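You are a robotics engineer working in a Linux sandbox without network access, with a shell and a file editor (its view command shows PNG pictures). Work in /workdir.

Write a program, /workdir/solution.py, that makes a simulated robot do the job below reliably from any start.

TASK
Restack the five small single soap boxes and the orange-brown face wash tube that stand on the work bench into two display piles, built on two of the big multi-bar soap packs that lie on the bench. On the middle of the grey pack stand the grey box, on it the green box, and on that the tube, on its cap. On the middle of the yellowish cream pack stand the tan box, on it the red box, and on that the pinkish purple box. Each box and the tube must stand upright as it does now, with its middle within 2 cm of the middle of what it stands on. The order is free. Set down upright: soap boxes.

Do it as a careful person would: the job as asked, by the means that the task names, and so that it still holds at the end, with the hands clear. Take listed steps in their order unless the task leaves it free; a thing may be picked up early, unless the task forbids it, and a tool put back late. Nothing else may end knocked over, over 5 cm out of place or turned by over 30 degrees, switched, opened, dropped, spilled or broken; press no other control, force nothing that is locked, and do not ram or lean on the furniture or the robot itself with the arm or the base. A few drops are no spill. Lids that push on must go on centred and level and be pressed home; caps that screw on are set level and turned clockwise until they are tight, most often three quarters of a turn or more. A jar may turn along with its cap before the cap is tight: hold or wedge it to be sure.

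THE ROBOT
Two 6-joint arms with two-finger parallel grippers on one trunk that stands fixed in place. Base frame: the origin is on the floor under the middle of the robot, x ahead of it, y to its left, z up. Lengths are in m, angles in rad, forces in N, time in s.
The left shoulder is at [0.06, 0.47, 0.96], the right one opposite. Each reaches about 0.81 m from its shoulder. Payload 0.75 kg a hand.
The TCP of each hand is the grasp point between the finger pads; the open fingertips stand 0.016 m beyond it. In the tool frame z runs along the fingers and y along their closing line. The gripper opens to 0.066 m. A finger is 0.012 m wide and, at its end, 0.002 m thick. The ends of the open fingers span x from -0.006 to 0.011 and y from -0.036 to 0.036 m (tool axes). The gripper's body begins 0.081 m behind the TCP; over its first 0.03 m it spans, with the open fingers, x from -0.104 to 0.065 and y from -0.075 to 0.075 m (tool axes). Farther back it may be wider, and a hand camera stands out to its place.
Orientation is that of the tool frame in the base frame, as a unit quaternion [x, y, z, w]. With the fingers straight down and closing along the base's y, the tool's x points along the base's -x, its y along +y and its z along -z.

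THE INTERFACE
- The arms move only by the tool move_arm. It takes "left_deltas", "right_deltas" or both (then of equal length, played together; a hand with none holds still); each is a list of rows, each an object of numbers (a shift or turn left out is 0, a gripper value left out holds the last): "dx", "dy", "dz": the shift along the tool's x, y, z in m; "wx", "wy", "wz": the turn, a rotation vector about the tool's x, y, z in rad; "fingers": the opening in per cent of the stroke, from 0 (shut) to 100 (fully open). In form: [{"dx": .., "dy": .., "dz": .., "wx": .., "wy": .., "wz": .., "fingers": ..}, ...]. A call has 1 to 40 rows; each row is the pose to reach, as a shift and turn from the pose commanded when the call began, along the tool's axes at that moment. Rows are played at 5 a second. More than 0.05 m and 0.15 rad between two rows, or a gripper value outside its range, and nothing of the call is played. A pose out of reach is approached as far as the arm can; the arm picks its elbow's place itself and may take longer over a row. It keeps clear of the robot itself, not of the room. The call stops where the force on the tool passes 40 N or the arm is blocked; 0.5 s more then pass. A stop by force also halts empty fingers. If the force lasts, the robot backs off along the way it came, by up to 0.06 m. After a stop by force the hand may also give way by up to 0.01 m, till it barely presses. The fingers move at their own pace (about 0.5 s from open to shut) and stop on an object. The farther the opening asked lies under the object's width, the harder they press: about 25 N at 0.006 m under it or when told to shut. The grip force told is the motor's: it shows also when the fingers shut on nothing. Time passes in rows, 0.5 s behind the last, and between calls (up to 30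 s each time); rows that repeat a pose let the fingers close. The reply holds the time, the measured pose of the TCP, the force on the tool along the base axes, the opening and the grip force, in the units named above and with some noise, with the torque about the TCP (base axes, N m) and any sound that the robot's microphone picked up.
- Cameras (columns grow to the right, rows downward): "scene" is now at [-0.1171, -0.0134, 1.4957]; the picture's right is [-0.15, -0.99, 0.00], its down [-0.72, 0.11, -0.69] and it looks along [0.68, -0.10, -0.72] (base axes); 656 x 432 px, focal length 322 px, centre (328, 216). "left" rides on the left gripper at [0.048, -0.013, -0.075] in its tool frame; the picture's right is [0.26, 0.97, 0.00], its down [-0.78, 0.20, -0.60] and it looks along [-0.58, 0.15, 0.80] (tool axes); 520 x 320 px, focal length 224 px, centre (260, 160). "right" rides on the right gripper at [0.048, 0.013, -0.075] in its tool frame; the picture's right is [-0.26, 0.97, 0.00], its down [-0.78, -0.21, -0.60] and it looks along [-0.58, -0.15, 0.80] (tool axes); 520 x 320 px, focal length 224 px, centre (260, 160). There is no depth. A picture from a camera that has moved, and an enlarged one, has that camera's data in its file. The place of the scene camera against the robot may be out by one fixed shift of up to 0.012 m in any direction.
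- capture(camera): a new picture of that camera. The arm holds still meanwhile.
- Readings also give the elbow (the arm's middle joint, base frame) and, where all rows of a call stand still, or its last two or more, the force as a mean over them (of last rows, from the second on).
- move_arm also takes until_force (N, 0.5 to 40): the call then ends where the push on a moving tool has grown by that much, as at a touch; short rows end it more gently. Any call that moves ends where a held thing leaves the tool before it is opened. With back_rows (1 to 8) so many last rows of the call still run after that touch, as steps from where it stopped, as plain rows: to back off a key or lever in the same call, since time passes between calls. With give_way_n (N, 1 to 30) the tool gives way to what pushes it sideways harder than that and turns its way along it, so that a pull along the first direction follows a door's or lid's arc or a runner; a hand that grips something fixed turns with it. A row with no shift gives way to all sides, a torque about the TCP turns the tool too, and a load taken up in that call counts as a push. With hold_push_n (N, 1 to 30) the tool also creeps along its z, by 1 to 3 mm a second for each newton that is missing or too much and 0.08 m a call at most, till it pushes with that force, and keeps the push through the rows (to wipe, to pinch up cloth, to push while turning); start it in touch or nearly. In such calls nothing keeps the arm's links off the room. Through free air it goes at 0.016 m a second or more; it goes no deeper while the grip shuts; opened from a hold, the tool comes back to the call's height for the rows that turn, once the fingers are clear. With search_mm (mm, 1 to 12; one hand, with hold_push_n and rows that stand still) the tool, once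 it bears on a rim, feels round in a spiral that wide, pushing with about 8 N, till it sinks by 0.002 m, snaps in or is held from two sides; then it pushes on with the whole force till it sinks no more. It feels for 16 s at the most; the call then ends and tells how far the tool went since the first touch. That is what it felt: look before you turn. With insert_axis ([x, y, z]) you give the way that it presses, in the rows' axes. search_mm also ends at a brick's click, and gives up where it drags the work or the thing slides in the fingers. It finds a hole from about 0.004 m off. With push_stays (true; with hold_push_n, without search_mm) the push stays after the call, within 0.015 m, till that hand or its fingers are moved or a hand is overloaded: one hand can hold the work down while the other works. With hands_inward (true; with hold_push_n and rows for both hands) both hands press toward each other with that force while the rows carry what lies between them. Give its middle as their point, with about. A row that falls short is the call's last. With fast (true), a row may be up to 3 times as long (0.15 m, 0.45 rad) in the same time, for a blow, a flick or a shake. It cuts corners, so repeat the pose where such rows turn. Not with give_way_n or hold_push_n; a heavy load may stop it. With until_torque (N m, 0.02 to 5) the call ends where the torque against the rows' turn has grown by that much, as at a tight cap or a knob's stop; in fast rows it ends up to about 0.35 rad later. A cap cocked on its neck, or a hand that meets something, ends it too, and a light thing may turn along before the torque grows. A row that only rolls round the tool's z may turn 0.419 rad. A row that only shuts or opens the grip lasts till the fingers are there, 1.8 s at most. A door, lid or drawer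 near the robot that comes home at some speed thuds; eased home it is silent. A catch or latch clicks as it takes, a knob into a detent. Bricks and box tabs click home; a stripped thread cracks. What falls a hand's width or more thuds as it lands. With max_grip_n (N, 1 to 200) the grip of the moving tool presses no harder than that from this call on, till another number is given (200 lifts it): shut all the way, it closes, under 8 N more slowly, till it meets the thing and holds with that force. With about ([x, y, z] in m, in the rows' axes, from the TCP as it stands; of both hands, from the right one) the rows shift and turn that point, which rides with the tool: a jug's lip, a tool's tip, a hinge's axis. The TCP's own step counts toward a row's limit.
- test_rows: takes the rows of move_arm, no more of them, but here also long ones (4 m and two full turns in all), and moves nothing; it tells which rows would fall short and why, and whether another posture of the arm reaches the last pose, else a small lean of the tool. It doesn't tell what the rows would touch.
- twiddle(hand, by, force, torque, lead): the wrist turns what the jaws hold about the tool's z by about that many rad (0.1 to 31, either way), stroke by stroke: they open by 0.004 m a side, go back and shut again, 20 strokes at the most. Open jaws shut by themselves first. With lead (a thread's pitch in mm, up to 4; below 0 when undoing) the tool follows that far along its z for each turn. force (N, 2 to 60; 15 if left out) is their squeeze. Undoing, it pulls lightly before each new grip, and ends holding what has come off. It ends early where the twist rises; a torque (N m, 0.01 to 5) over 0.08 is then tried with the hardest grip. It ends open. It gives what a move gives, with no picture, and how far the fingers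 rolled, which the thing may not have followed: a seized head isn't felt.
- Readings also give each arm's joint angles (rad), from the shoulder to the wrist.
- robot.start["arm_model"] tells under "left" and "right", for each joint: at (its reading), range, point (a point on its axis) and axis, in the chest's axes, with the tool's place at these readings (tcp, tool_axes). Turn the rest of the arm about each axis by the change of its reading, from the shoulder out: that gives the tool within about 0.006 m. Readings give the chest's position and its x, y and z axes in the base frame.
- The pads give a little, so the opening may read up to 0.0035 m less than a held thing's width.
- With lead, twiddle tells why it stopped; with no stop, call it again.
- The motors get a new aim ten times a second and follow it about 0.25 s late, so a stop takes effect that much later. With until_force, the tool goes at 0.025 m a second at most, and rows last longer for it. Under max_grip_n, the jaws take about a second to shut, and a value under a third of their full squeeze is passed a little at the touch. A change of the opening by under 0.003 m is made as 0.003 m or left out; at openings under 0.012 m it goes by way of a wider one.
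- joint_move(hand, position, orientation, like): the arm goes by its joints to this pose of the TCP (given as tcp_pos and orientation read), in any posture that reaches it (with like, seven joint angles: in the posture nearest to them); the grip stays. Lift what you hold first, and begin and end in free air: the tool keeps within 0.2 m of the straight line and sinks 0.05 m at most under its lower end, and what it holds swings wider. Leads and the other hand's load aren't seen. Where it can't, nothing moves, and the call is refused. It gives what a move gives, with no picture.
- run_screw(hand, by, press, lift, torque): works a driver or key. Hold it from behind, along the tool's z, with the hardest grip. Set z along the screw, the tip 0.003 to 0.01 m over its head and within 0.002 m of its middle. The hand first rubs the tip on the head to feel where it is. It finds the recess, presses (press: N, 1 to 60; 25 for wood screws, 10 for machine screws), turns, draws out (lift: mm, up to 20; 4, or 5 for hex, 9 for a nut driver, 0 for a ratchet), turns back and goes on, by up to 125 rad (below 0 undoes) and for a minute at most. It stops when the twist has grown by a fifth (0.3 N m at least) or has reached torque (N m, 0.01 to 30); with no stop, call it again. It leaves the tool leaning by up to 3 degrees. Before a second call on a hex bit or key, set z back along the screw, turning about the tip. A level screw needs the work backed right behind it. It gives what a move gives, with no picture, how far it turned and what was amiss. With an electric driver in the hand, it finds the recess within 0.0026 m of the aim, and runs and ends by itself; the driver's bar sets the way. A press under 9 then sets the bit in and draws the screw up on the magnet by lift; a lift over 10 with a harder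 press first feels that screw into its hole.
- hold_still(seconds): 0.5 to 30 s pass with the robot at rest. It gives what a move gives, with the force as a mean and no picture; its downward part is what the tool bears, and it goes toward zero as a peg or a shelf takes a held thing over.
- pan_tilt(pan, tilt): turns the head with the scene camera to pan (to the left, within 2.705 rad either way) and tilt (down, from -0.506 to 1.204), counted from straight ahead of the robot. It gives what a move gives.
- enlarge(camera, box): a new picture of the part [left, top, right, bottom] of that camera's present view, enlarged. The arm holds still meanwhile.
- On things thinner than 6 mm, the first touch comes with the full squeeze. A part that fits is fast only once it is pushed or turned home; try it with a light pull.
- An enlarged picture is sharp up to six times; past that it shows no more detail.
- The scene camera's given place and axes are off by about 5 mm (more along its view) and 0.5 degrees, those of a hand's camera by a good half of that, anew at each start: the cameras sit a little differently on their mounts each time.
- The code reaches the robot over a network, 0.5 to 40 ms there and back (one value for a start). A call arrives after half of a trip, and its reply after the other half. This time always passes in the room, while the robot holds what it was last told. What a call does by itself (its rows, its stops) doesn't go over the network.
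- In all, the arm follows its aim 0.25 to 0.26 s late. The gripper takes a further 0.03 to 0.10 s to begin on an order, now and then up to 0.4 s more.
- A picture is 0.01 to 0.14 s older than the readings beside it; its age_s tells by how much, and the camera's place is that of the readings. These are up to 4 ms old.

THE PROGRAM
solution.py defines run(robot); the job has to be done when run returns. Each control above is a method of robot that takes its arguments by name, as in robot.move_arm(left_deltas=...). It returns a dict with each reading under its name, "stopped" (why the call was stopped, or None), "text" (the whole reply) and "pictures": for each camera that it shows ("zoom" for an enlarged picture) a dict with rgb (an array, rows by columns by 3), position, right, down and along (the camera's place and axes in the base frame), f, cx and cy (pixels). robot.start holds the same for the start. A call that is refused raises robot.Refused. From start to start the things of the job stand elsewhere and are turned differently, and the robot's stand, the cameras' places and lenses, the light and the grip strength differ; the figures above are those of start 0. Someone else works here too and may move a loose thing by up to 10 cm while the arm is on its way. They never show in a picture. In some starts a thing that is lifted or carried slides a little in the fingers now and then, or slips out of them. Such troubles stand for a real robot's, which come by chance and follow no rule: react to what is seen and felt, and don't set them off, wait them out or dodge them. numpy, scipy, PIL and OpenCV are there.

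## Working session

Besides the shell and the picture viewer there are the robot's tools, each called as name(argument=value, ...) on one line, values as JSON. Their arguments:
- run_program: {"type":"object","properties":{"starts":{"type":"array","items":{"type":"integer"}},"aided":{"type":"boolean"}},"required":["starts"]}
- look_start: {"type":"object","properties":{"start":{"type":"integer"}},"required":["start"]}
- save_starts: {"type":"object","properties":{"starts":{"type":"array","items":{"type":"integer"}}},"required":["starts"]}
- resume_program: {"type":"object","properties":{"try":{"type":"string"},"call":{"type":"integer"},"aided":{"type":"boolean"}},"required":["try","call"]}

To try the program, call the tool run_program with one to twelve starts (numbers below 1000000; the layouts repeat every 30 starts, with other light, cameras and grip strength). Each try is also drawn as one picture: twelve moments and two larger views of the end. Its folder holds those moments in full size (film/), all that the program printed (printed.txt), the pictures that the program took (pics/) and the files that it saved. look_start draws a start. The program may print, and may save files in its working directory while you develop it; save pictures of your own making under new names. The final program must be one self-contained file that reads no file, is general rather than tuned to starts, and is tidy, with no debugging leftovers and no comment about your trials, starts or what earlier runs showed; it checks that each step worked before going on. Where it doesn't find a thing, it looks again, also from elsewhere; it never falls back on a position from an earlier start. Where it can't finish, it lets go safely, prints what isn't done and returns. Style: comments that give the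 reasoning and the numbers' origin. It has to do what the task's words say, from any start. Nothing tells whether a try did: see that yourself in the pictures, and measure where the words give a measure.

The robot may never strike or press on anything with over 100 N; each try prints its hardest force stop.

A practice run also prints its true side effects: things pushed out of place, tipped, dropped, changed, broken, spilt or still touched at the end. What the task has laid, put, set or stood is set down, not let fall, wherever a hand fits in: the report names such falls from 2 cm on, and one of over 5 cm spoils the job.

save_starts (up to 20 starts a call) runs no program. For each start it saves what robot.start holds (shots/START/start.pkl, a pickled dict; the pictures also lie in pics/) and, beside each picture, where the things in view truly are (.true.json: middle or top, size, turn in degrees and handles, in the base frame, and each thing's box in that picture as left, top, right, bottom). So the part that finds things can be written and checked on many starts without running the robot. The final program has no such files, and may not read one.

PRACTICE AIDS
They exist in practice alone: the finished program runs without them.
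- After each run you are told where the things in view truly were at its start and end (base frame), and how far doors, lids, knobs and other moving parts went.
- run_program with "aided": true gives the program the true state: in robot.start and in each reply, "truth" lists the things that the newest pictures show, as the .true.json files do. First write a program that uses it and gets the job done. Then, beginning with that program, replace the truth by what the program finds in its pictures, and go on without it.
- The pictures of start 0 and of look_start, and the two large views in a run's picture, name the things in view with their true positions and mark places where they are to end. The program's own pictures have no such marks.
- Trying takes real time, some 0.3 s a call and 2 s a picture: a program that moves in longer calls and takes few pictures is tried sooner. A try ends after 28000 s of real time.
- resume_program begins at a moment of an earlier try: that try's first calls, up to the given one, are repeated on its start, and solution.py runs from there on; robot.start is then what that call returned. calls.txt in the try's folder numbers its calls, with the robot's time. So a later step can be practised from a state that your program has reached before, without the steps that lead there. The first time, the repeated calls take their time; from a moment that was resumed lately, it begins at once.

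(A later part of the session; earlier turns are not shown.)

run_program(starts=[150,151,152,153,154,155])

```text
start 150: the program ran to its end; ended at 362 s after 356 calls; force stops 0; side effects: none; picture: runs/028_start150/film.png
truly, at the start (base frame, m): menthol soap box middle [0.377, -0.016, 0.882], turned 90.0 degrees; dusty rose soap pack middle [0.574, 0.137, 0.879], turned 41.0 degrees; shea soap box middle [0.471, -0.322, 0.882], turned 90.0 degrees; dusty lemon soap pack middle [0.536, -0.131, 0.878], turned 138.0 degrees; aloe soap box middle [0.446, 0.018, 0.882], turned 90.0 degrees; tulsi soap box middle [0.564, -0.326, 0.882], turned 90.0 degrees; honey soap box middle [0.436, -0.502, 0.882], turned 90.0 degrees; clay face wash tube middle [0.486, 0.326, 0.935], turned -5.0 degrees
truly, at the end (base frame, m): menthol soap box middle [0.576, 0.135, 0.941], turned 146.0 degrees; dusty rose soap pack middle [0.574, 0.137, 0.879], turned 41.0 degrees; shea soap box middle [0.539, -0.129, 0.938], turned 64.0 degrees; dusty lemon soap pack middle [0.536, -0.131, 0.878], turned 138.0 degrees; aloe soap box middle [0.577, 0.134, 1.005], turned 153.0 degrees; tulsi soap box middle [0.54, -0.129, 1.002], turned 56.0 degrees; honey soap box middle [0.542, -0.129, 1.066], turned -116.0 degrees; clay face wash tube middle [0.58, 0.132, 1.122], turned 34.0 degrees
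truly, parts that move: stamp's sprung foot slides from 0 (shut) to 12 (open) mm: -0 at the start, -0 to -0 on the way, -0 at the end; kitchen scale tare button slides from 0 (shut) to 2 (open) mm: -0 at the start, -0 to -0 on the way, -0 at the end; scan key slides from 0 (shut) to 2 (open) mm: -0 at the start, -0 to -0 on the way, -0 at the end; print key slides from 0 (shut) to 2 (open) mm: -0 at the start, -0 to -0 on the way, -0 at the end; top pedestal drawer slides from 0 (shut) to 455 (open) mm: 0 at the start, 0 to 0 on the way, 0 at the end; spray bottle trigger turns from 0 (shut) to 20 (open) degrees: -0 at the start, -0 to -0 on the way, -0 at the end
Both piles stand.

start 151: the program ran to its end; ended at 350 s after 369 calls; force stops 0; side effects: none; picture: runs/028_start151/film.png
truly, at the start (base frame, m): menthol soap box middle [0.385, 0.236, 0.882], turned 90.0 degrees; dusty rose soap pack middle [0.476, 0.096, 0.879], turned 117.0 degrees; shea soap box middle [0.388, -0.039, 0.882], turned 90.0 degrees; dusty lemon soap pack middle [0.5, -0.134, 0.878], turned 3.0 degrees; aloe soap box middle [0.528, 0.317, 0.882], turned 90.0 degrees; tulsi soap box middle [0.4, -0.205, 0.882], turned 90.0 degrees; honey soap box middle [0.4, -0.32, 0.882], turned 90.0 degrees; clay face wash tube middle [0.528, 0.401, 0.935], turned -170.0 degrees; dusty aqua soap pack middle [0.67, 0.1, 0.878], turned 90.0 degrees
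truly, at the end (base frame, m): menthol soap box middle [0.476, 0.094, 0.941], turned 73.0 degrees; dusty rose soap pack middle [0.476, 0.096, 0.879], turned 117.0 degrees; shea soap box middle [0.502, -0.131, 0.938], turned 62.0 degrees; dusty lemon soap pack middle [0.5, -0.134, 0.878], turned 3.0 degrees; aloe soap box middle [0.478, 0.094, 1.005], turned -77.0 degrees; tulsi soap box middle [0.501, -0.13, 1.002], turned 47.0 degrees; honey soap box middle [0.503, -0.13, 1.066], turned 54.0 degrees; clay face wash tube middle [0.477, 0.094, 1.122], turned 97.0 degrees
truly, parts that move: stamp's sprung foot slides from 0 (shut) to 12 (open) mm: -0 at the start, -0 to -0 on the way, -0 at the end; scan key slides from 0 (shut) to 2 (open) mm: -0 at the start, -0 to -0 on the way, -0 at the end; kitchen scale tare button slides from 0 (shut) to 2 (open) mm: -0 at the start, -0 to -0 on the way, -0 at the end; spray bottle trigger turns from 0 (shut) to 20 (open) degrees: -0 at the start, -0 to -0 on the way, -0 at the end; print key slides from 0 (shut) to 2 (open) mm: -0 at the start, -0 to -0 on the way, -0 at the end; top pedestal drawer slides from 0 (shut) to 455 (open) mm: 0 at the start, 0 to 0 on the way, 0 at the end
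Both piles stand.

start 152: the program ran to its end; ended at 472 s after 456 calls; force stops 0; side effects: none; picture: runs/028_start152/film.png
truly, at the start (base frame, m): menthol soap box middle [0.384, 0.163, 0.882], turned 90.0 degrees; dusty rose soap pack middle [0.464, 0.139, 0.879], turned -178.0 degrees; shea soap box middle [0.366, -0.171, 0.882], turned 90.0 degrees; dusty lemon soap pack middle [0.566, -0.114, 0.878], turned 148.0 degrees; aloe soap box middle [0.472, 0.335, 0.882], turned 90.0 degrees; tulsi soap box middle [0.521, -0.26, 0.882], turned 90.0 degrees; honey soap box middle [0.559, -0.367, 0.882], turned 90.0 degrees; clay face wash tube middle [0.579, 0.169, 0.935], turned -14.0 degrees
truly, at the end (base frame, m): menthol soap box middle [0.466, 0.139, 0.941], turned -57.0 degrees; dusty rose soap pack middle [0.465, 0.139, 0.879], turned -178.0 degrees; shea soap box middle [0.568, -0.112, 0.938], turned 66.0 degrees; dusty lemon soap pack middle [0.566, -0.114, 0.878], turned 148.0 degrees; aloe soap box middle [0.466, 0.14, 1.005], turned -57.0 degrees; tulsi soap box middle [0.571, -0.114, 1.002], turned -107.0 degrees; honey soap box middle [0.575, -0.114, 1.066], turned 57.0 degrees; clay face wash tube middle [0.466, 0.139, 1.122], turned -11.0 degrees
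truly, parts that move: stamp's sprung foot slides from 0 (shut) to 12 (open) mm: -0 at the start, -0 to -0 on the way, -0 at the end; scan key slides from 0 (shut) to 2 (open) mm: -0 at the start, -0 to -0 on the way, -0 at the end; kitchen scale tare button slides from 0 (shut) to 2 (open) mm: -0 at the start, -0 to -0 on the way, -0 at the end; print key slides from 0 (shut) to 2 (open) mm: -0 at the start, -0 to -0 on the way, -0 at the end; top pedestal drawer slides from 0 (shut) to 455 (open) mm: 0 at the start, 0 to 0 on the way, 0 at the end; spray bottle trigger turns from 0 (shut) to 20 (open) degrees: -0 at the start, -0 to -0 on the way, -0 at the end
Both piles stand.

start 153: the program ran to its end; ended at 391 s after 399 calls; force stops 0; side effects: none; picture: runs/028_start153/film.png
truly, at the start (base frame, m): menthol soap box middle [0.476, 0.185, 0.882], turned 90.0 degrees; dusty rose soap pack middle [0.614, 0.162, 0.879], turned 100.0 degrees; shea soap box middle [0.457, -0.073, 0.882], turned 90.0 degrees; dusty lemon soap pack middle [0.606, -0.03, 0.878], turned 113.0 degrees; aloe soap box middle [0.527, 0.428, 0.882], turned 90.0 degrees; tulsi soap box middle [0.421, -0.224, 0.882], turned 90.0 degrees; honey soap box middle [0.605, -0.274, 0.882], turned 90.0 degrees; clay face wash tube middle [0.614, 0.511, 0.935], turned -14.0 degrees
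truly, at the end (base frame, m): menthol soap box middle [0.617, 0.161, 0.941], turned 124.0 degrees; dusty rose soap pack middle [0.614, 0.162, 0.879], turned 100.0 degrees; shea soap box middle [0.608, -0.03, 0.938], turned 121.0 degrees; dusty lemon soap pack middle [0.606, -0.03, 0.878], turned 113.0 degrees; aloe soap box middle [0.618, 0.161, 1.005], turned -55.0 degrees; tulsi soap box middle [0.61, -0.029, 1.002], turned 46.0 degrees; honey soap box middle [0.616, -0.03, 1.066], turned 53.0 degrees; clay face wash tube middle [0.62, 0.162, 1.122], turned -55.0 degrees
truly, parts that move: stamp's sprung foot slides from 0 (shut) to 12 (open) mm: -0 at the start, -0 to -0 on the way, -0 at the end; scan key slides from 0 (shut) to 2 (open) mm: -0 at the start, -0 to -0 on the way, -0 at the end; spray bottle trigger turns from 0 (shut) to 20 (open) degrees: -0 at the start, -0 to -0 on the way, -0 at the end; kitchen scale tare button slides from 0 (shut) to 2 (open) mm: -0 at the start, -0 to -0 on the way, -0 at the end; print key slides from 0 (shut) to 2 (open) mm: -0 at the start, -0 to -0 on the way, -0 at the end; label printer lid turns from 0 (shut) to 105 (open) degrees: -0 at the start, -0 to -0 on the way, -0 at the end; top pedestal drawer slides from 0 (shut) to 455 (open) mm: 0 at the start, 0 to 0 on the way, 0 at the end
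Both piles stand.

start 154: the program ran to its end; ended at 359 s after 378 calls; force stops 0; side effects: none; picture: runs/028_start154/film.png
truly, at the start (base frame, m): menthol soap box middle [0.386, 0.065, 0.882], turned 90.0 degrees; dusty rose soap pack middle [0.505, 0.027, 0.879], turned -88.0 degrees; shea soap box middle [0.424, -0.087, 0.882], turned 90.0 degrees; dusty lemon soap pack middle [0.541, -0.184, 0.878], turned -107.0 degrees; aloe soap box middle [0.437, 0.328, 0.882], turned 90.0 degrees; tulsi soap box middle [0.428, -0.288, 0.882], turned 90.0 degrees; honey soap box middle [0.498, -0.336, 0.882], turned 90.0 degrees; clay face wash tube middle [0.564, 0.428, 0.935], turned -179.0 degrees
truly, at the end (base frame, m): menthol soap box middle [0.505, 0.024, 0.941], turned 92.0 degrees; dusty rose soap pack middle [0.505, 0.027, 0.879], turned -88.0 degrees; shea soap box middle [0.543, -0.182, 0.938], turned 43.0 degrees; dusty lemon soap pack middle [0.541, -0.184, 0.878], turned -107.0 degrees; aloe soap box middle [0.506, 0.024, 1.005], turned -72.0 degrees; tulsi soap box middle [0.545, -0.181, 1.002], turned -129.0 degrees; honey soap box middle [0.547, -0.18, 1.066], turned 58.0 degrees; clay face wash tube middle [0.506, 0.024, 1.122], turned 25.0 degrees
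truly, parts that move: stamp's sprung foot slides from 0 (shut) to 12 (open) mm: -0 at the start, -0 to -0 on the way, -0 at the end; scan key slides from 0 (shut) to 2 (open) mm: -0 at the start, -0 to -0 on the way, -0 at the end; kitchen scale tare button slides from 0 (shut) to 2 (open) mm: -0 at the start, -0 to -0 on the way, -0 at the end; spray bottle trigger turns from 0 (shut) to 20 (open) degrees: -0 at the start, -0 to -0 on the way, -0 at the end; print key slides from 0 (shut) to 2 (open) mm: -0 at the start, -0 to -0 on the way, -0 at the end; top pedestal drawer slides from 0 (shut) to 455 (open) mm: 0 at the start, 0 to 0 on the way, 0 at the end
Both piles stand.

start 155: the program ran to its end; ended at 366 s after 382 calls; force stops 0; side effects: none; picture: runs/028_start155/film.png
truly, at the start (base frame, m): menthol soap box middle [0.384, 0.073, 0.882], turned 90.0 degrees; dusty rose soap pack middle [0.497, -0.039, 0.879], turned 122.0 degrees; shea soap box middle [0.308, -0.195, 0.882], turned 90.0 degrees; dusty lemon soap pack middle [0.5, -0.17, 0.878], turned 90.0 degrees; aloe soap box middle [0.354, 0.197, 0.882], turned 90.0 degrees; tulsi soap box middle [0.515, -0.344, 0.882], turned 90.0 degrees; honey soap box middle [0.385, -0.48, 0.882], turned 90.0 degrees; clay face wash tube middle [0.444, 0.366, 0.935], turned -105.0 degrees; shelf care card middle [0.62, -0.32, 0.85], turned -90.0 degrees
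truly, at the end (base frame, m): menthol soap box middle [0.499, -0.038, 0.941], turned 62.0 degrees; dusty rose soap pack middle [0.497, -0.039, 0.879], turned 122.0 degrees; shea soap box middle [0.503, -0.169, 0.938], turned 60.0 degrees; dusty lemon soap pack middle [0.5, -0.17, 0.878], turned 90.0 degrees; aloe soap box middle [0.501, -0.038, 1.005], turned 69.0 degrees; tulsi soap box middle [0.506, -0.169, 1.002], turned 60.0 degrees; honey soap box middle [0.51, -0.17, 1.066], turned 60.0 degrees; clay face wash tube middle [0.502, -0.038, 1.122], turned 114.0 degrees
truly, parts that move: stamp's sprung foot slides from 0 (shut) to 12 (open) mm: -0 at the start, -0 to -0 on the way, -0 at the end; print key slides from 0 (shut) to 2 (open) mm: -0 at the start, -0 to -0 on the way, -0 at the end; label printer lid turns from 0 (shut) to 105 (open) degrees: -0 at the start, -0 to -0 on the way, -0 at the end; scan key slides from 0 (shut) to 2 (open) mm: -0 at the start, -0 to -0 on the way, -0 at the end; kitchen scale tare button slides from 0 (shut) to 2 (open) mm: -0 at the start, -0 to -0 on the way, -0 at the end; top pedestal drawer slides from 0 (shut) to 455 (open) mm: 0 at the start, 0 to 0 on the way, 0 at the end; spray bottle trigger turns from 0 (shut) to 20 (open) degrees: -0 at the start, -0 to -0 on the way, -0 at the end
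Both piles stand.
```

View /workdir/runs/028_start152/film.png

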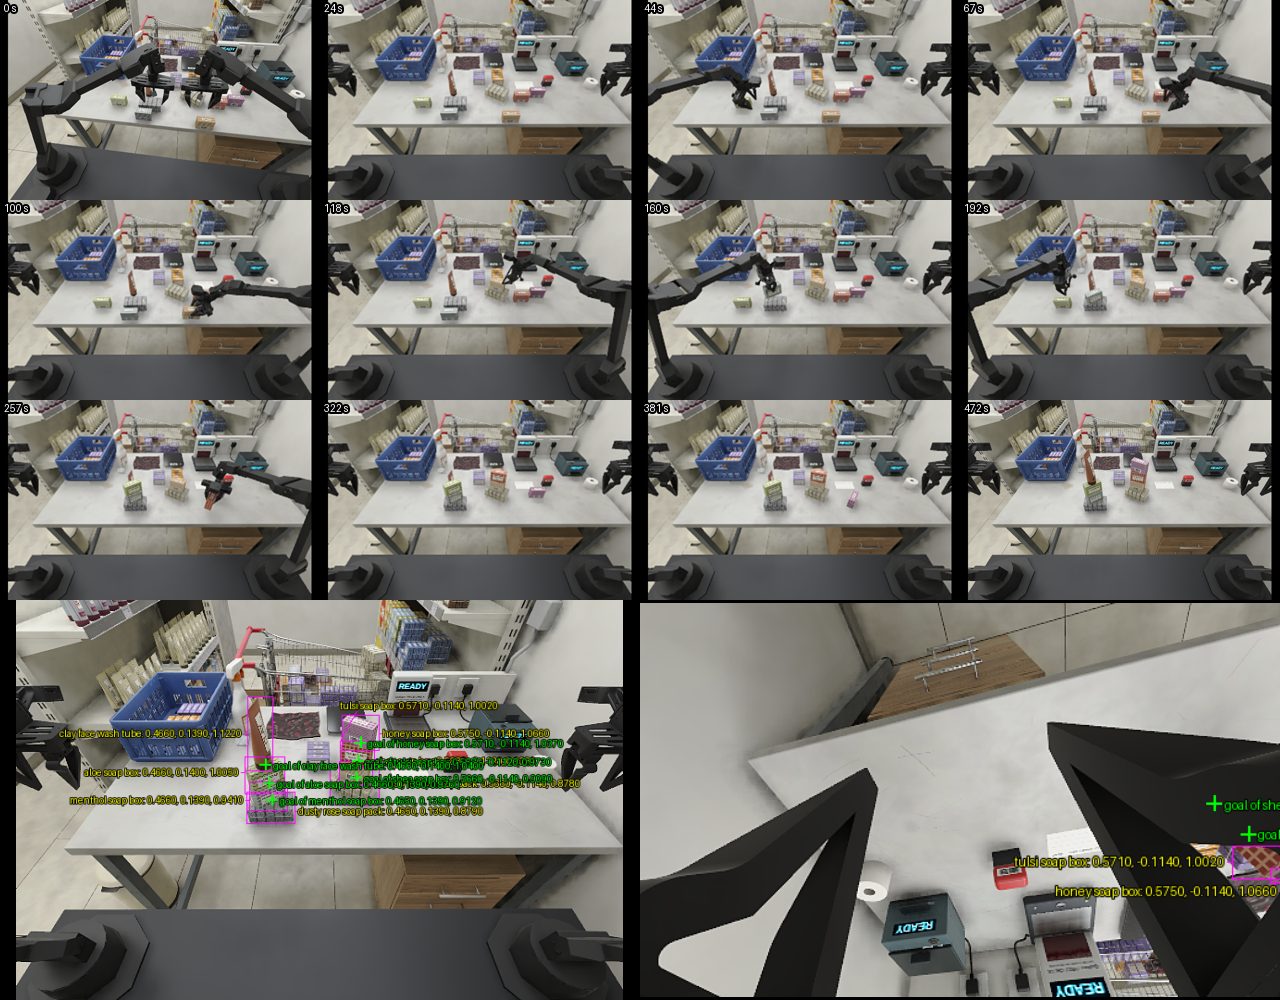

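```bash
cd /workdir; ls runs/028_start152; for d in runs/028_*; do echo $d; cat $d/printed.txt | head -5; done
```

```text
calls.txt
film
film.png
pics
printed.txt
solution.py
runs/028_start150
Both piles stand.
runs/028_start151
Both piles stand.
runs/028_start152
Both piles stand.
runs/028_start153
Both piles stand.
runs/028_start154
Both piles stand.
runs/028_start155
Both piles stand.
```

run_program(starts=[156,157,158,159,160,161])

```text
start 156: the program ran to its end; ended at 364 s after 395 calls; force stops 0; side effects: none; picture: runs/029_start156/film.png
truly, at the start (base frame, m): menthol soap box middle [0.346, 0.163, 0.882], turned 90.0 degrees; dusty rose soap pack middle [0.54, 0.15, 0.879], turned 142.0 degrees; shea soap box middle [0.354, -0.096, 0.882], turned 90.0 degrees; dusty lemon soap pack middle [0.465, -0.083, 0.878], turned -35.0 degrees; aloe soap box middle [0.43, 0.189, 0.882], turned 90.0 degrees; tulsi soap box middle [0.365, -0.331, 0.882], turned 90.0 degrees; honey soap box middle [0.457, -0.426, 0.882], turned 90.0 degrees; clay face wash tube middle [0.513, 0.37, 0.935], turned -134.0 degrees
truly, at the end (base frame, m): menthol soap box middle [0.542, 0.15, 0.941], turned 135.0 degrees; dusty rose soap pack middle [0.54, 0.15, 0.879], turned 142.0 degrees; shea soap box middle [0.467, -0.083, 0.938], turned 101.0 degrees; dusty lemon soap pack middle [0.465, -0.083, 0.878], turned -35.0 degrees; aloe soap box middle [0.541, 0.149, 1.005], turned 119.0 degrees; tulsi soap box middle [0.468, -0.082, 1.002], turned -87.0 degrees; honey soap box middle [0.471, -0.083, 1.066], turned -95.0 degrees; clay face wash tube middle [0.542, 0.149, 1.122], turned 106.0 degrees
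truly, parts that move: stamp's sprung foot slides from 0 (shut) to 12 (open) mm: -0 at the start, -0 to -0 on the way, -0 at the end; scan key slides from 0 (shut) to 2 (open) mm: -0 at the start, -0 to -0 on the way, -0 at the end; print key slides from 0 (shut) to 2 (open) mm: -0 at the start, -0 to -0 on the way, -0 at the end; spray bottle trigger turns from 0 (shut) to 20 (open) degrees: -0 at the start, -0 to -0 on the way, -0 at the end; kitchen scale tare button slides from 0 (shut) to 2 (open) mm: -0 at the start, -0 to -0 on the way, -0 at the end; top pedestal drawer slides from 0 (shut) to 455 (open) mm: 0 at the start, 0 to 0 on the way, 0 at the end
Trouble: the left arm fell short (stopped in row 5 (left hand): the held thing left the tool; the commanded pose is now the measured one).
Both piles stand.

start 157: the program ran to its end; ended at 352 s after 359 calls; force stops 0; side effects: none; picture: runs/029_start157/film.png
truly, at the start (base frame, m): menthol soap box middle [0.367, 0.015, 0.882], turned 90.0 degrees; dusty rose soap pack middle [0.476, 0.051, 0.879], turned 115.0 degrees; shea soap box middle [0.321, -0.178, 0.882], turned 90.0 degrees; dusty lemon soap pack middle [0.488, -0.132, 0.878], turned 22.0 degrees; aloe soap box middle [0.392, 0.293, 0.882], turned 90.0 degrees; tulsi soap box middle [0.318, -0.373, 0.882], turned 90.0 degrees; honey soap box middle [0.436, -0.391, 0.882], turned 90.0 degrees; clay face wash tube middle [0.476, 0.358, 0.935], turned 67.0 degrees
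truly, at the end (base frame, m): menthol soap box middle [0.476, 0.051, 0.941], turned 54.0 degrees; dusty rose soap pack middle [0.476, 0.051, 0.879], turned 115.0 degrees; shea soap box middle [0.489, -0.131, 0.938], turned 82.0 degrees; dusty lemon soap pack middle [0.488, -0.132, 0.878], turned 22.0 degrees; aloe soap box middle [0.478, 0.051, 1.005], turned -81.0 degrees; tulsi soap box middle [0.492, -0.132, 1.002], turned -99.0 degrees; honey soap box middle [0.494, -0.131, 1.066], turned 81.0 degrees; clay face wash tube middle [0.48, 0.049, 1.122], turned -88.0 degrees
truly, parts that move: stamp's sprung foot slides from 0 (shut) to 12 (open) mm: -0 at the start, -0 to -0 on the way, -0 at the end; scan key slides from 0 (shut) to 2 (open) mm: -0 at the start, -0 to -0 on the way, -0 at the end; kitchen scale tare button slides from 0 (shut) to 2 (open) mm: -0 at the start, -0 to -0 on the way, -0 at the end; print key slides from 0 (shut) to 2 (open) mm: -0 at the start, -0 to -0 on the way, -0 at the end; top pedestal drawer slides from 0 (shut) to 455 (open) mm: 0 at the start, 0 to 0 on the way, 0 at the end; spray bottle trigger turns from 0 (shut) to 20 (open) degrees: -0 at the start, -0 to -0 on the way, -0 at the end
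Both piles stand.

start 158: the program ran to its end; ended at 380 s after 403 calls; force stops 0; side effects: none; picture: runs/029_start158/film.png
truly, at the start (base frame, m): menthol soap box middle [0.454, 0.031, 0.882], turned 90.0 degrees; dusty rose soap pack middle [0.612, 0.068, 0.879], turned -159.0 degrees; shea soap box middle [0.424, -0.197, 0.882], turned 90.0 degrees; dusty lemon soap pack middle [0.606, -0.119, 0.878], turned 11.0 degrees; aloe soap box middle [0.436, 0.229, 0.882], turned 90.0 degrees; tulsi soap box middle [0.576, -0.269, 0.882], turned 90.0 degrees; honey soap box middle [0.49, -0.465, 0.882], turned 90.0 degrees; clay face wash tube middle [0.527, 0.347, 0.935], turned -26.0 degrees
truly, at the end (base frame, m): menthol soap box middle [0.614, 0.066, 0.941], turned 126.0 degrees; dusty rose soap pack middle [0.612, 0.068, 0.879], turned -159.0 degrees; shea soap box middle [0.609, -0.118, 0.938], turned 48.0 degrees; dusty lemon soap pack middle [0.606, -0.119, 0.878], turned 11.0 degrees; aloe soap box middle [0.617, 0.065, 1.005], turned -47.0 degrees; tulsi soap box middle [0.615, -0.118, 1.002], turned 49.0 degrees; honey soap box middle [0.622, -0.123, 1.066], turned -140.0 degrees; clay face wash tube middle [0.622, 0.066, 1.122], turned -144.0 degrees
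truly, parts that move: stamp's sprung foot slides from 0 (shut) to 12 (open) mm: -0 at the start, -0 to -0 on the way, -0 at the end; kitchen scale tare button slides from 0 (shut) to 2 (open) mm: -0 at the start, -0 to -0 on the way, -0 at the end; scan key slides from 0 (shut) to 2 (open) mm: -0 at the start, -0 to -0 on the way, -0 at the end; top pedestal drawer slides from 0 (shut) to 455 (open) mm: 0 at the start, 0 to 0 on the way, 0 at the end; spray bottle trigger turns from 0 (shut) to 20 (open) degrees: -0 at the start, -0 to -0 on the way, -0 at the end
Both piles stand.

start 159: the program ran to its end; ended at 382 s after 392 calls; force stops 0; side effects: none; picture: runs/029_start159/film.png
truly, at the start (base frame, m): menthol soap box middle [0.463, 0.02, 0.882], turned 90.0 degrees; dusty rose soap pack middle [0.444, 0.153, 0.879], turned 7.0 degrees; shea soap box middle [0.394, -0.071, 0.882], turned 90.0 degrees; dusty lemon soap pack middle [0.502, -0.137, 0.878], turned 165.0 degrees; aloe soap box middle [0.342, 0.218, 0.882], turned 90.0 degrees; tulsi soap box middle [0.361, -0.282, 0.882], turned 90.0 degrees; honey soap box middle [0.507, -0.362, 0.882], turned 90.0 degrees; clay face wash tube middle [0.445, 0.452, 0.935], turned 172.0 degrees
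truly, at the end (base frame, m): menthol soap box middle [0.444, 0.152, 0.941], turned 60.0 degrees; dusty rose soap pack middle [0.444, 0.153, 0.879], turned 7.0 degrees; shea soap box middle [0.506, -0.136, 0.938], turned 60.0 degrees; dusty lemon soap pack middle [0.502, -0.137, 0.878], turned 165.0 degrees; aloe soap box middle [0.444, 0.152, 1.005], turned 61.0 degrees; tulsi soap box middle [0.51, -0.139, 1.002], turned 60.0 degrees; honey soap box middle [0.511, -0.139, 1.066], turned -143.0 degrees; clay face wash tube middle [0.445, 0.152, 1.122], turned -164.0 degrees
truly, parts that move: stamp's sprung foot slides from 0 (shut) to 12 (open) mm: -0 at the start, -0 to -0 on the way, -0 at the end; label printer lid turns from 0 (shut) to 105 (open) degrees: -0 at the start, -0 to -0 on the way, -0 at the end; kitchen scale tare button slides from 0 (shut) to 2 (open) mm: -0 at the start, -0 to -0 on the way, -0 at the end; spray bottle trigger turns from 0 (shut) to 20 (open) degrees: -0 at the start, -0 to -0 on the way, -0 at the end; scan key slides from 0 (shut) to 2 (open) mm: -0 at the start, -0 to -0 on the way, -0 at the end; print key slides from 0 (shut) to 2 (open) mm: -0 at the start, -0 to -0 on the way, -0 at the end; top pedestal drawer slides from 0 (shut) to 455 (open) mm: 0 at the start, 0 to 0 on the way, 0 at the end
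Both piles stand.

start 160: the program ran to its end; ended at 391 s after 406 calls; force stops 0; side effects: none; picture: runs/029_start160/film.png
truly, at the start (base frame, m): menthol soap box middle [0.314, 0.1, 0.882], turned 90.0 degrees; dusty rose soap pack middle [0.481, 0.139, 0.879], turned 154.0 degrees; shea soap box middle [0.312, -0.114, 0.882], turned 90.0 degrees; dusty lemon soap pack middle [0.496, -0.037, 0.878], turned 28.0 degrees; aloe soap box middle [0.312, 0.337, 0.882], turned 90.0 degrees; tulsi soap box middle [0.396, -0.122, 0.882], turned 90.0 degrees; honey soap box middle [0.538, -0.264, 0.882], turned 90.0 degrees; clay face wash tube middle [0.419, 0.312, 0.935], turned -105.0 degrees; dusty aqua soap pack middle [0.67, 0.15, 0.878], turned 90.0 degrees; shelf care card middle [0.62, -0.17, 0.85], turned -90.0 degrees
truly, at the end (base frame, m): menthol soap box middle [0.482, 0.138, 0.941], turned -55.0 degrees; dusty rose soap pack middle [0.481, 0.139, 0.879], turned 154.0 degrees; shea soap box middle [0.498, -0.036, 0.938], turned 65.0 degrees; dusty lemon soap pack middle [0.496, -0.037, 0.878], turned 28.0 degrees; aloe soap box middle [0.485, 0.139, 1.005], turned 117.0 degrees; tulsi soap box middle [0.499, -0.035, 1.002], turned 65.0 degrees; honey soap box middle [0.5, -0.034, 1.066], turned -107.0 degrees; clay face wash tube middle [0.486, 0.139, 1.122], turned -78.0 degrees
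truly, parts that move: stamp's sprung foot slides from 0 (shut) to 12 (open) mm: -0 at the start, -0 to -0 on the way, -0 at the end; scan key slides from 0 (shut) to 2 (open) mm: -0 at the start, -0 to -0 on the way, -0 at the end; kitchen scale tare button slides from 0 (shut) to 2 (open) mm: -0 at the start, -0 to -0 on the way, -0 at the end; print key slides from 0 (shut) to 2 (open) mm: -0 at the start, -0 to -0 on the way, -0 at the end; top pedestal drawer slides from 0 (shut) to 455 (open) mm: 0 at the start, 0 to 0 on the way, 0 at the end; label printer lid turns from 0 (shut) to 105 (open) degrees: -0 at the start, -0 to -0 on the way, -0 at the end
Both piles stand.

start 161: the program ran to its end; ended at 344 s after 368 calls; force stops 0; side effects: none; picture: runs/029_start161/film.png
truly, at the start (base frame, m): menthol soap box middle [0.384, 0.005, 0.882], turned 90.0 degrees; dusty rose soap pack middle [0.523, 0.144, 0.879], turned -79.0 degrees; shea soap box middle [0.527, -0.156, 0.882], turned 90.0 degrees; dusty lemon soap pack middle [0.565, -0.017, 0.878], turned 35.0 degrees; aloe soap box middle [0.397, 0.213, 0.882], turned 90.0 degrees; tulsi soap box middle [0.445, -0.301, 0.882], turned 90.0 degrees; honey soap box middle [0.538, -0.404, 0.882], turned 90.0 degrees; clay face wash tube middle [0.545, 0.275, 0.935], turned 6.0 degrees
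truly, at the end (base frame, m): menthol soap box middle [0.524, 0.142, 0.941], turned 132.0 degrees; dusty rose soap pack middle [0.523, 0.144, 0.879], turned -79.0 degrees; shea soap box middle [0.565, -0.016, 0.938], turned 49.0 degrees; dusty lemon soap pack middle [0.565, -0.017, 0.878], turned 35.0 degrees; aloe soap box middle [0.524, 0.142, 1.005], turned 125.0 degrees; tulsi soap box middle [0.567, -0.016, 1.002], turned -130.0 degrees; honey soap box middle [0.569, -0.015, 1.066], turned 57.0 degrees; clay face wash tube middle [0.524, 0.142, 1.122], turned -77.0 degrees
truly, parts that move: stamp's sprung foot slides from 0 (shut) to 12 (open) mm: -0 at the start, -0 to -0 on the way, -0 at the end; print key slides from 0 (shut) to 2 (open) mm: -0 at the start, -0 to -0 on the way, -0 at the end; scan key slides from 0 (shut) to 2 (open) mm: -0 at the start, -0 to -0 on the way, -0 at the end; kitchen scale tare button slides from 0 (shut) to 2 (open) mm: -0 at the start, -0 to -0 on the way, -0 at the end; top pedestal drawer slides from 0 (shut) to 455 (open) mm: 0 at the start, 0 to 0 on the way, 0 at the end; label printer lid turns from 0 (shut) to 105 (open) degrees: -0 at the start, -0 to -0 on the way, -0 at the end
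Both piles stand.
```

```bash
cd /workdir && grep -n -i "left the tool\|stopped" runs/029_start156/calls.txt | cut -c1-260; wc -l runs/029_start156/calls.txt; head -3 runs/029_start156/calls.txt | cut -c1-300; ls runs/029_start156/film runs/029_start156/pics | head -30
```

```text
395 runs/029_start156/calls.txt
1 0.8 s joint_move
2 3.9 s move_arm
3 4.6 s joint_move
runs/029_start156/film:
00_0s.png
01_15s.png
02_41s.png
03_68s.png
04_87s.png
05_116s.png
06_140s.png
07_174s.png
08_210s.png
09_257s.png
10_325s.png
11_364s.png

runs/029_start156/pics:
000_left.json
000_left.png
000_right.json
000_right.png
000_scene.json
000_scene.png
008_scene.json
008_scene.png
009_zoom.json
009_zoom.png
010_zoom.json
010_zoom.png
011_zoom.json
011_zoom.png
012_zoom.json
```

run_program(starts=[162,163,164,165,166,167])

```text
start 162: the program ran to its end; ended at 369 s after 364 calls; force stops 0; side effects: none; picture: runs/030_start162/film.png
truly, at the start (base frame, m): menthol soap box middle [0.427, 0.17, 0.882], turned 90.0 degrees; dusty rose soap pack middle [0.532, 0.174, 0.879], turned -157.0 degrees; shea soap box middle [0.346, -0.061, 0.882], turned 90.0 degrees; dusty lemon soap pack middle [0.514, -0.081, 0.878], turned 47.0 degrees; aloe soap box middle [0.316, 0.168, 0.882], turned 90.0 degrees; tulsi soap box middle [0.419, -0.353, 0.882], turned 90.0 degrees; honey soap box middle [0.516, -0.305, 0.882], turned 90.0 degrees; clay face wash tube middle [0.425, 0.358, 0.935], turned 74.0 degrees
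truly, at the end (base frame, m): menthol soap box middle [0.531, 0.172, 0.941], turned -59.0 degrees; dusty rose soap pack middle [0.532, 0.174, 0.879], turned -157.0 degrees; shea soap box middle [0.518, -0.078, 0.938], turned 68.0 degrees; dusty lemon soap pack middle [0.514, -0.081, 0.878], turned 47.0 degrees; aloe soap box middle [0.535, 0.174, 1.005], turned -59.0 degrees; tulsi soap box middle [0.519, -0.078, 1.002], turned 61.0 degrees; honey soap box middle [0.521, -0.078, 1.066], turned 54.0 degrees; clay face wash tube middle [0.536, 0.173, 1.122], turned -75.0 degrees
truly, parts that move: stamp's sprung foot slides from 0 (shut) to 12 (open) mm: -0 at the start, -0 to -0 on the way, -0 at the end; scan key slides from 0 (shut) to 2 (open) mm: -0 at the start, -0 to -0 on the way, -0 at the end; spray bottle trigger turns from 0 (shut) to 20 (open) degrees: -0 at the start, -0 to -0 on the way, -0 at the end; kitchen scale tare button slides from 0 (shut) to 2 (open) mm: -0 at the start, -0 to -0 on the way, -0 at the end; print key slides from 0 (shut) to 2 (open) mm: -0 at the start, -0 to -0 on the way, -0 at the end; top pedestal drawer slides from 0 (shut) to 455 (open) mm: 0 at the start, 0 to 0 on the way, 0 at the end
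Both piles stand.

start 163: the program ran to its end; ended at 380 s after 358 calls; force stops 0; side effects: none; picture: runs/030_start163/film.png
truly, at the start (base frame, m): menthol soap box middle [0.377, 0.261, 0.882], turned 90.0 degrees; dusty rose soap pack middle [0.563, 0.224, 0.879], turned 126.0 degrees; shea soap box middle [0.421, -0.104, 0.882], turned 90.0 degrees; dusty lemon soap pack middle [0.567, 0.002, 0.878], turned 41.0 degrees; aloe soap box middle [0.47, 0.393, 0.882], turned 90.0 degrees; tulsi soap box middle [0.414, -0.245, 0.882], turned 90.0 degrees; honey soap box middle [0.57, -0.376, 0.882], turned 90.0 degrees; clay face wash tube middle [0.544, 0.476, 0.935], turned -123.0 degrees
truly, at the end (base frame, m): menthol soap box middle [0.565, 0.222, 0.941], turned -91.0 degrees; dusty rose soap pack middle [0.563, 0.224, 0.879], turned 126.0 degrees; shea soap box middle [0.569, 0.002, 0.938], turned 123.0 degrees; dusty lemon soap pack middle [0.567, 0.002, 0.878], turned 41.0 degrees; aloe soap box middle [0.567, 0.222, 1.005], turned -75.0 degrees; tulsi soap box middle [0.572, 0.004, 1.002], turned 55.0 degrees; honey soap box middle [0.575, 0.005, 1.066], turned 55.0 degrees; clay face wash tube middle [0.569, 0.222, 1.122], turned 113.0 degrees
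truly, parts that move: stamp's sprung foot slides from 0 (shut) to 12 (open) mm: -0 at the start, -0 to -0 on the way, -0 at the end; scan key slides from 0 (shut) to 2 (open) mm: -0 at the start, -0 to -0 on the way, -0 at the end; label printer lid turns from 0 (shut) to 105 (open) degrees: -0 at the start, -0 to -0 on the way, -0 at the end; spray bottle trigger turns from 0 (shut) to 20 (open) degrees: -0 at the start, -0 to -0 on the way, -0 at the end; kitchen scale tare button slides from 0 (shut) to 2 (open) mm: -0 at the start, -0 to -0 on the way, -0 at the end; print key slides from 0 (shut) to 2 (open) mm: -0 at the start, -0 to -0 on the way, -0 at the end; top pedestal drawer slides from 0 (shut) to 455 (open) mm: 0 at the start, 0 to 0 on the way, 0 at the end
Both piles stand.

start 164: the program ran to its end; ended at 438 s after 404 calls; force stops 0; side effects: none; picture: runs/030_start164/film.png
truly, at the start (base frame, m): menthol soap box middle [0.399, 0.17, 0.882], turned 90.0 degrees; dusty rose soap pack middle [0.491, 0.131, 0.879], turned -10.0 degrees; shea soap box middle [0.372, -0.119, 0.882], turned 90.0 degrees; dusty lemon soap pack middle [0.483, -0.113, 0.878], turned -84.0 degrees; aloe soap box middle [0.34, 0.306, 0.882], turned 90.0 degrees; tulsi soap box middle [0.319, -0.183, 0.882], turned 90.0 degrees; honey soap box middle [0.495, -0.38, 0.882], turned 90.0 degrees; clay face wash tube middle [0.451, 0.512, 0.935], turned 121.0 degrees
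truly, at the end (base frame, m): menthol soap box middle [0.494, 0.13, 0.941], turned 103.0 degrees; dusty rose soap pack middle [0.491, 0.131, 0.879], turned -10.0 degrees; shea soap box middle [0.486, -0.11, 0.938], turned 67.0 degrees; dusty lemon soap pack middle [0.483, -0.113, 0.878], turned -84.0 degrees; aloe soap box middle [0.497, 0.13, 1.005], turned -77.0 degrees; tulsi soap box middle [0.489, -0.111, 1.002], turned -114.0 degrees; honey soap box middle [0.492, -0.111, 1.066], turned 58.0 degrees; clay face wash tube middle [0.499, 0.13, 1.122], turned 103.0 degrees
truly, parts that move: stamp's sprung foot slides from 0 (shut) to 12 (open) mm: -0 at the start, -0 to -0 on the way, -0 at the end; label printer lid turns from 0 (shut) to 105 (open) degrees: -0 at the start, -0 to -0 on the way, -0 at the end; scan key slides from 0 (shut) to 2 (open) mm: -0 at the start, -0 to -0 on the way, -0 at the end; spray bottle trigger turns from 0 (shut) to 20 (open) degrees: -0 at the start, -0 to -0 on the way, -0 at the end; kitchen scale tare button slides from 0 (shut) to 2 (open) mm: -0 at the start, -0 to -0 on the way, -0 at the end; top pedestal drawer slides from 0 (shut) to 455 (open) mm: 0 at the start, 0 to 0 on the way, 0 at the end; print key slides from 0 (shut) to 2 (open) mm: -0 at the start, -0 to -0 on the way, -0 at the end
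Both piles stand.

start 165: the program ran to its end; ended at 348 s after 347 calls; force stops 0; side effects: none; picture: runs/030_start165/film.png
truly, at the start (base frame, m): menthol soap box middle [0.355, 0.032, 0.882], turned 90.0 degrees; dusty rose soap pack middle [0.529, 0.071, 0.879], turned 98.0 degrees; shea soap box middle [0.347, -0.252, 0.882], turned 90.0 degrees; dusty lemon soap pack middle [0.476, -0.156, 0.878], turned 110.0 degrees; aloe soap box middle [0.351, 0.223, 0.882], turned 90.0 degrees; tulsi soap box middle [0.328, -0.361, 0.882], turned 90.0 degrees; honey soap box middle [0.493, -0.505, 0.882], turned 90.0 degrees; clay face wash tube middle [0.455, 0.409, 0.935], turned 145.0 degrees; shelf care card middle [0.62, -0.32, 0.85], turned -90.0 degrees; self-inking stamp middle [0.62, -0.47, 0.894], turned -90.0 degrees; stamp's sprung foot middle [0.62, -0.47, 0.869], slid to -0.0 (shut 0.0, open 0.012); sticky herbal soap pack middle [0.68, -0.13, 0.878], turned 90.0 degrees
truly, at the end (base frame, m): menthol soap box middle [0.529, 0.069, 0.941], turned 106.0 degrees; dusty rose soap pack middle [0.529, 0.071, 0.879], turned 98.0 degrees; shea soap box middle [0.478, -0.154, 0.938], turned -115.0 degrees; dusty lemon soap pack middle [0.476, -0.156, 0.878], turned 110.0 degrees; aloe soap box middle [0.53, 0.068, 1.005], turned 114.0 degrees; tulsi soap box middle [0.48, -0.154, 1.002], turned -115.0 degrees; honey soap box middle [0.485, -0.155, 1.066], turned 57.0 degrees; clay face wash tube middle [0.532, 0.068, 1.122], turned 100.0 degrees
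truly, parts that move: stamp's sprung foot slides from 0 (shut) to 12 (open) mm: -0 at the start, -0 to -0 on the way, -0 at the end; label printer lid turns from 0 (shut) to 105 (open) degrees: -0 at the start, -0 to -0 on the way, -0 at the end; scan key slides from 0 (shut) to 2 (open) mm: -0 at the start, -0 to -0 on the way, -0 at the end; kitchen scale tare button slides from 0 (shut) to 2 (open) mm: -0 at the start, -0 to -0 on the way, -0 at the end; spray bottle trigger turns from 0 (shut) to 20 (open) degrees: -0 at the start, -0 to -0 on the way, -0 at the end; print key slides from 0 (shut) to 2 (open) mm: -0 at the start, -0 to -0 on the way, -0 at the end; top pedestal drawer slides from 0 (shut) to 455 (open) mm: 0 at the start, 0 to 0 on the way, 0 at the end
Both piles stand.

start 166: the program ran to its end; ended at 366 s after 369 calls; force stops 0; side effects: none; picture: runs/030_start166/film.png
truly, at the start (base frame, m): menthol soap box middle [0.444, -0.034, 0.882], turned 90.0 degrees; dusty rose soap pack middle [0.514, 0.103, 0.879], turned 48.0 degrees; shea soap box middle [0.369, -0.048, 0.882], turned 90.0 degrees; dusty lemon soap pack middle [0.5, -0.152, 0.878], turned -92.0 degrees; aloe soap box middle [0.39, 0.262, 0.882], turned 90.0 degrees; tulsi soap box middle [0.405, -0.432, 0.882], turned 90.0 degrees; honey soap box middle [0.517, -0.353, 0.882], turned 90.0 degrees; clay face wash tube middle [0.425, 0.408, 0.935], turned -61.0 degrees
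truly, at the end (base frame, m): menthol soap box middle [0.515, 0.1, 0.941], turned 93.0 degrees; dusty rose soap pack middle [0.514, 0.103, 0.879], turned 48.0 degrees; shea soap box middle [0.502, -0.15, 0.938], turned 80.0 degrees; dusty lemon soap pack middle [0.5, -0.152, 0.878], turned -93.0 degrees; aloe soap box middle [0.516, 0.1, 1.005], turned -79.0 degrees; tulsi soap box middle [0.505, -0.15, 1.002], turned -94.0 degrees; honey soap box middle [0.509, -0.152, 1.066], turned 56.0 degrees; clay face wash tube middle [0.516, 0.1, 1.122], turned -79.0 degrees
truly, parts that move: stamp's sprung foot slides from 0 (shut) to 12 (open) mm: -0 at the start, -0 to -0 on the way, -0 at the end; scan key slides from 0 (shut) to 2 (open) mm: -0 at the start, -0 to -0 on the way, -0 at the end; label printer lid turns from 0 (shut) to 105 (open) degrees: -0 at the start, -0 to -0 on the way, -0 at the end; spray bottle trigger turns from 0 (shut) to 20 (open) degrees: -0 at the start, -0 to -0 on the way, -0 at the end; kitchen scale tare button slides from 0 (shut) to 2 (open) mm: -0 at the start, -0 to -0 on the way, -0 at the end; print key slides from 0 (shut) to 2 (open) mm: -0 at the start, -0 to -0 on the way, -0 at the end; top pedestal drawer slides from 0 (shut) to 455 (open) mm: 0 at the start, 0 to 0 on the way, 0 at the end
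Both piles stand.

start 167: the program ran to its end; ended at 551 s after 453 calls; force stops 0; side effects: none; picture: runs/030_start167/film.png
truly, at the start (base frame, m): menthol soap box middle [0.483, 0.01, 0.882], turned 90.0 degrees; dusty rose soap pack middle [0.634, 0.031, 0.879], turned 87.0 degrees; shea soap box middle [0.469, -0.336, 0.882], turned 90.0 degrees; dusty lemon soap pack middle [0.59, -0.144, 0.878], turned 59.0 degrees; aloe soap box middle [0.499, 0.245, 0.882], turned 90.0 degrees; tulsi soap box middle [0.573, -0.326, 0.882], turned 90.0 degrees; honey soap box middle [0.603, -0.529, 0.882], turned 90.0 degrees; clay face wash tube middle [0.607, 0.124, 0.935], turned 163.0 degrees
truly, at the end (base frame, m): menthol soap box middle [0.633, 0.029, 0.941], turned 125.0 degrees; dusty rose soap pack middle [0.634, 0.031, 0.879], turned 87.0 degrees; shea soap box middle [0.593, -0.142, 0.938], turned 81.0 degrees; dusty lemon soap pack middle [0.59, -0.144, 0.878], turned 59.0 degrees; aloe soap box middle [0.637, 0.03, 1.005], turned 126.0 degrees; tulsi soap box middle [0.595, -0.142, 1.002], turned 59.0 degrees; honey soap box middle [0.598, -0.141, 1.066], turned -128.0 degrees; clay face wash tube middle [0.637, 0.033, 1.122], turned 158.0 degrees
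truly, parts that move: stamp's sprung foot slides from 0 (shut) to 12 (open) mm: -0 at the start, -0 to -0 on the way, -0 at the end; scan key slides from 0 (shut) to 2 (open) mm: -0 at the start, -0 to -0 on the way, -0 at the end; kitchen scale tare button slides from 0 (shut) to 2 (open) mm: -0 at the start, -0 to -0 on the way, -0 at the end; spray bottle trigger turns from 0 (shut) to 20 (open) degrees: -0 at the start, -0 to -0 on the way, -0 at the end; label printer lid turns from 0 (shut) to 105 (open) degrees: -0 at the start, -0 to -0 on the way, -0 at the end; top pedestal drawer slides from 0 (shut) to 455 (open) mm: 0 at the start, 0 to 0 on the way, 0 at the end
Both piles stand.
```

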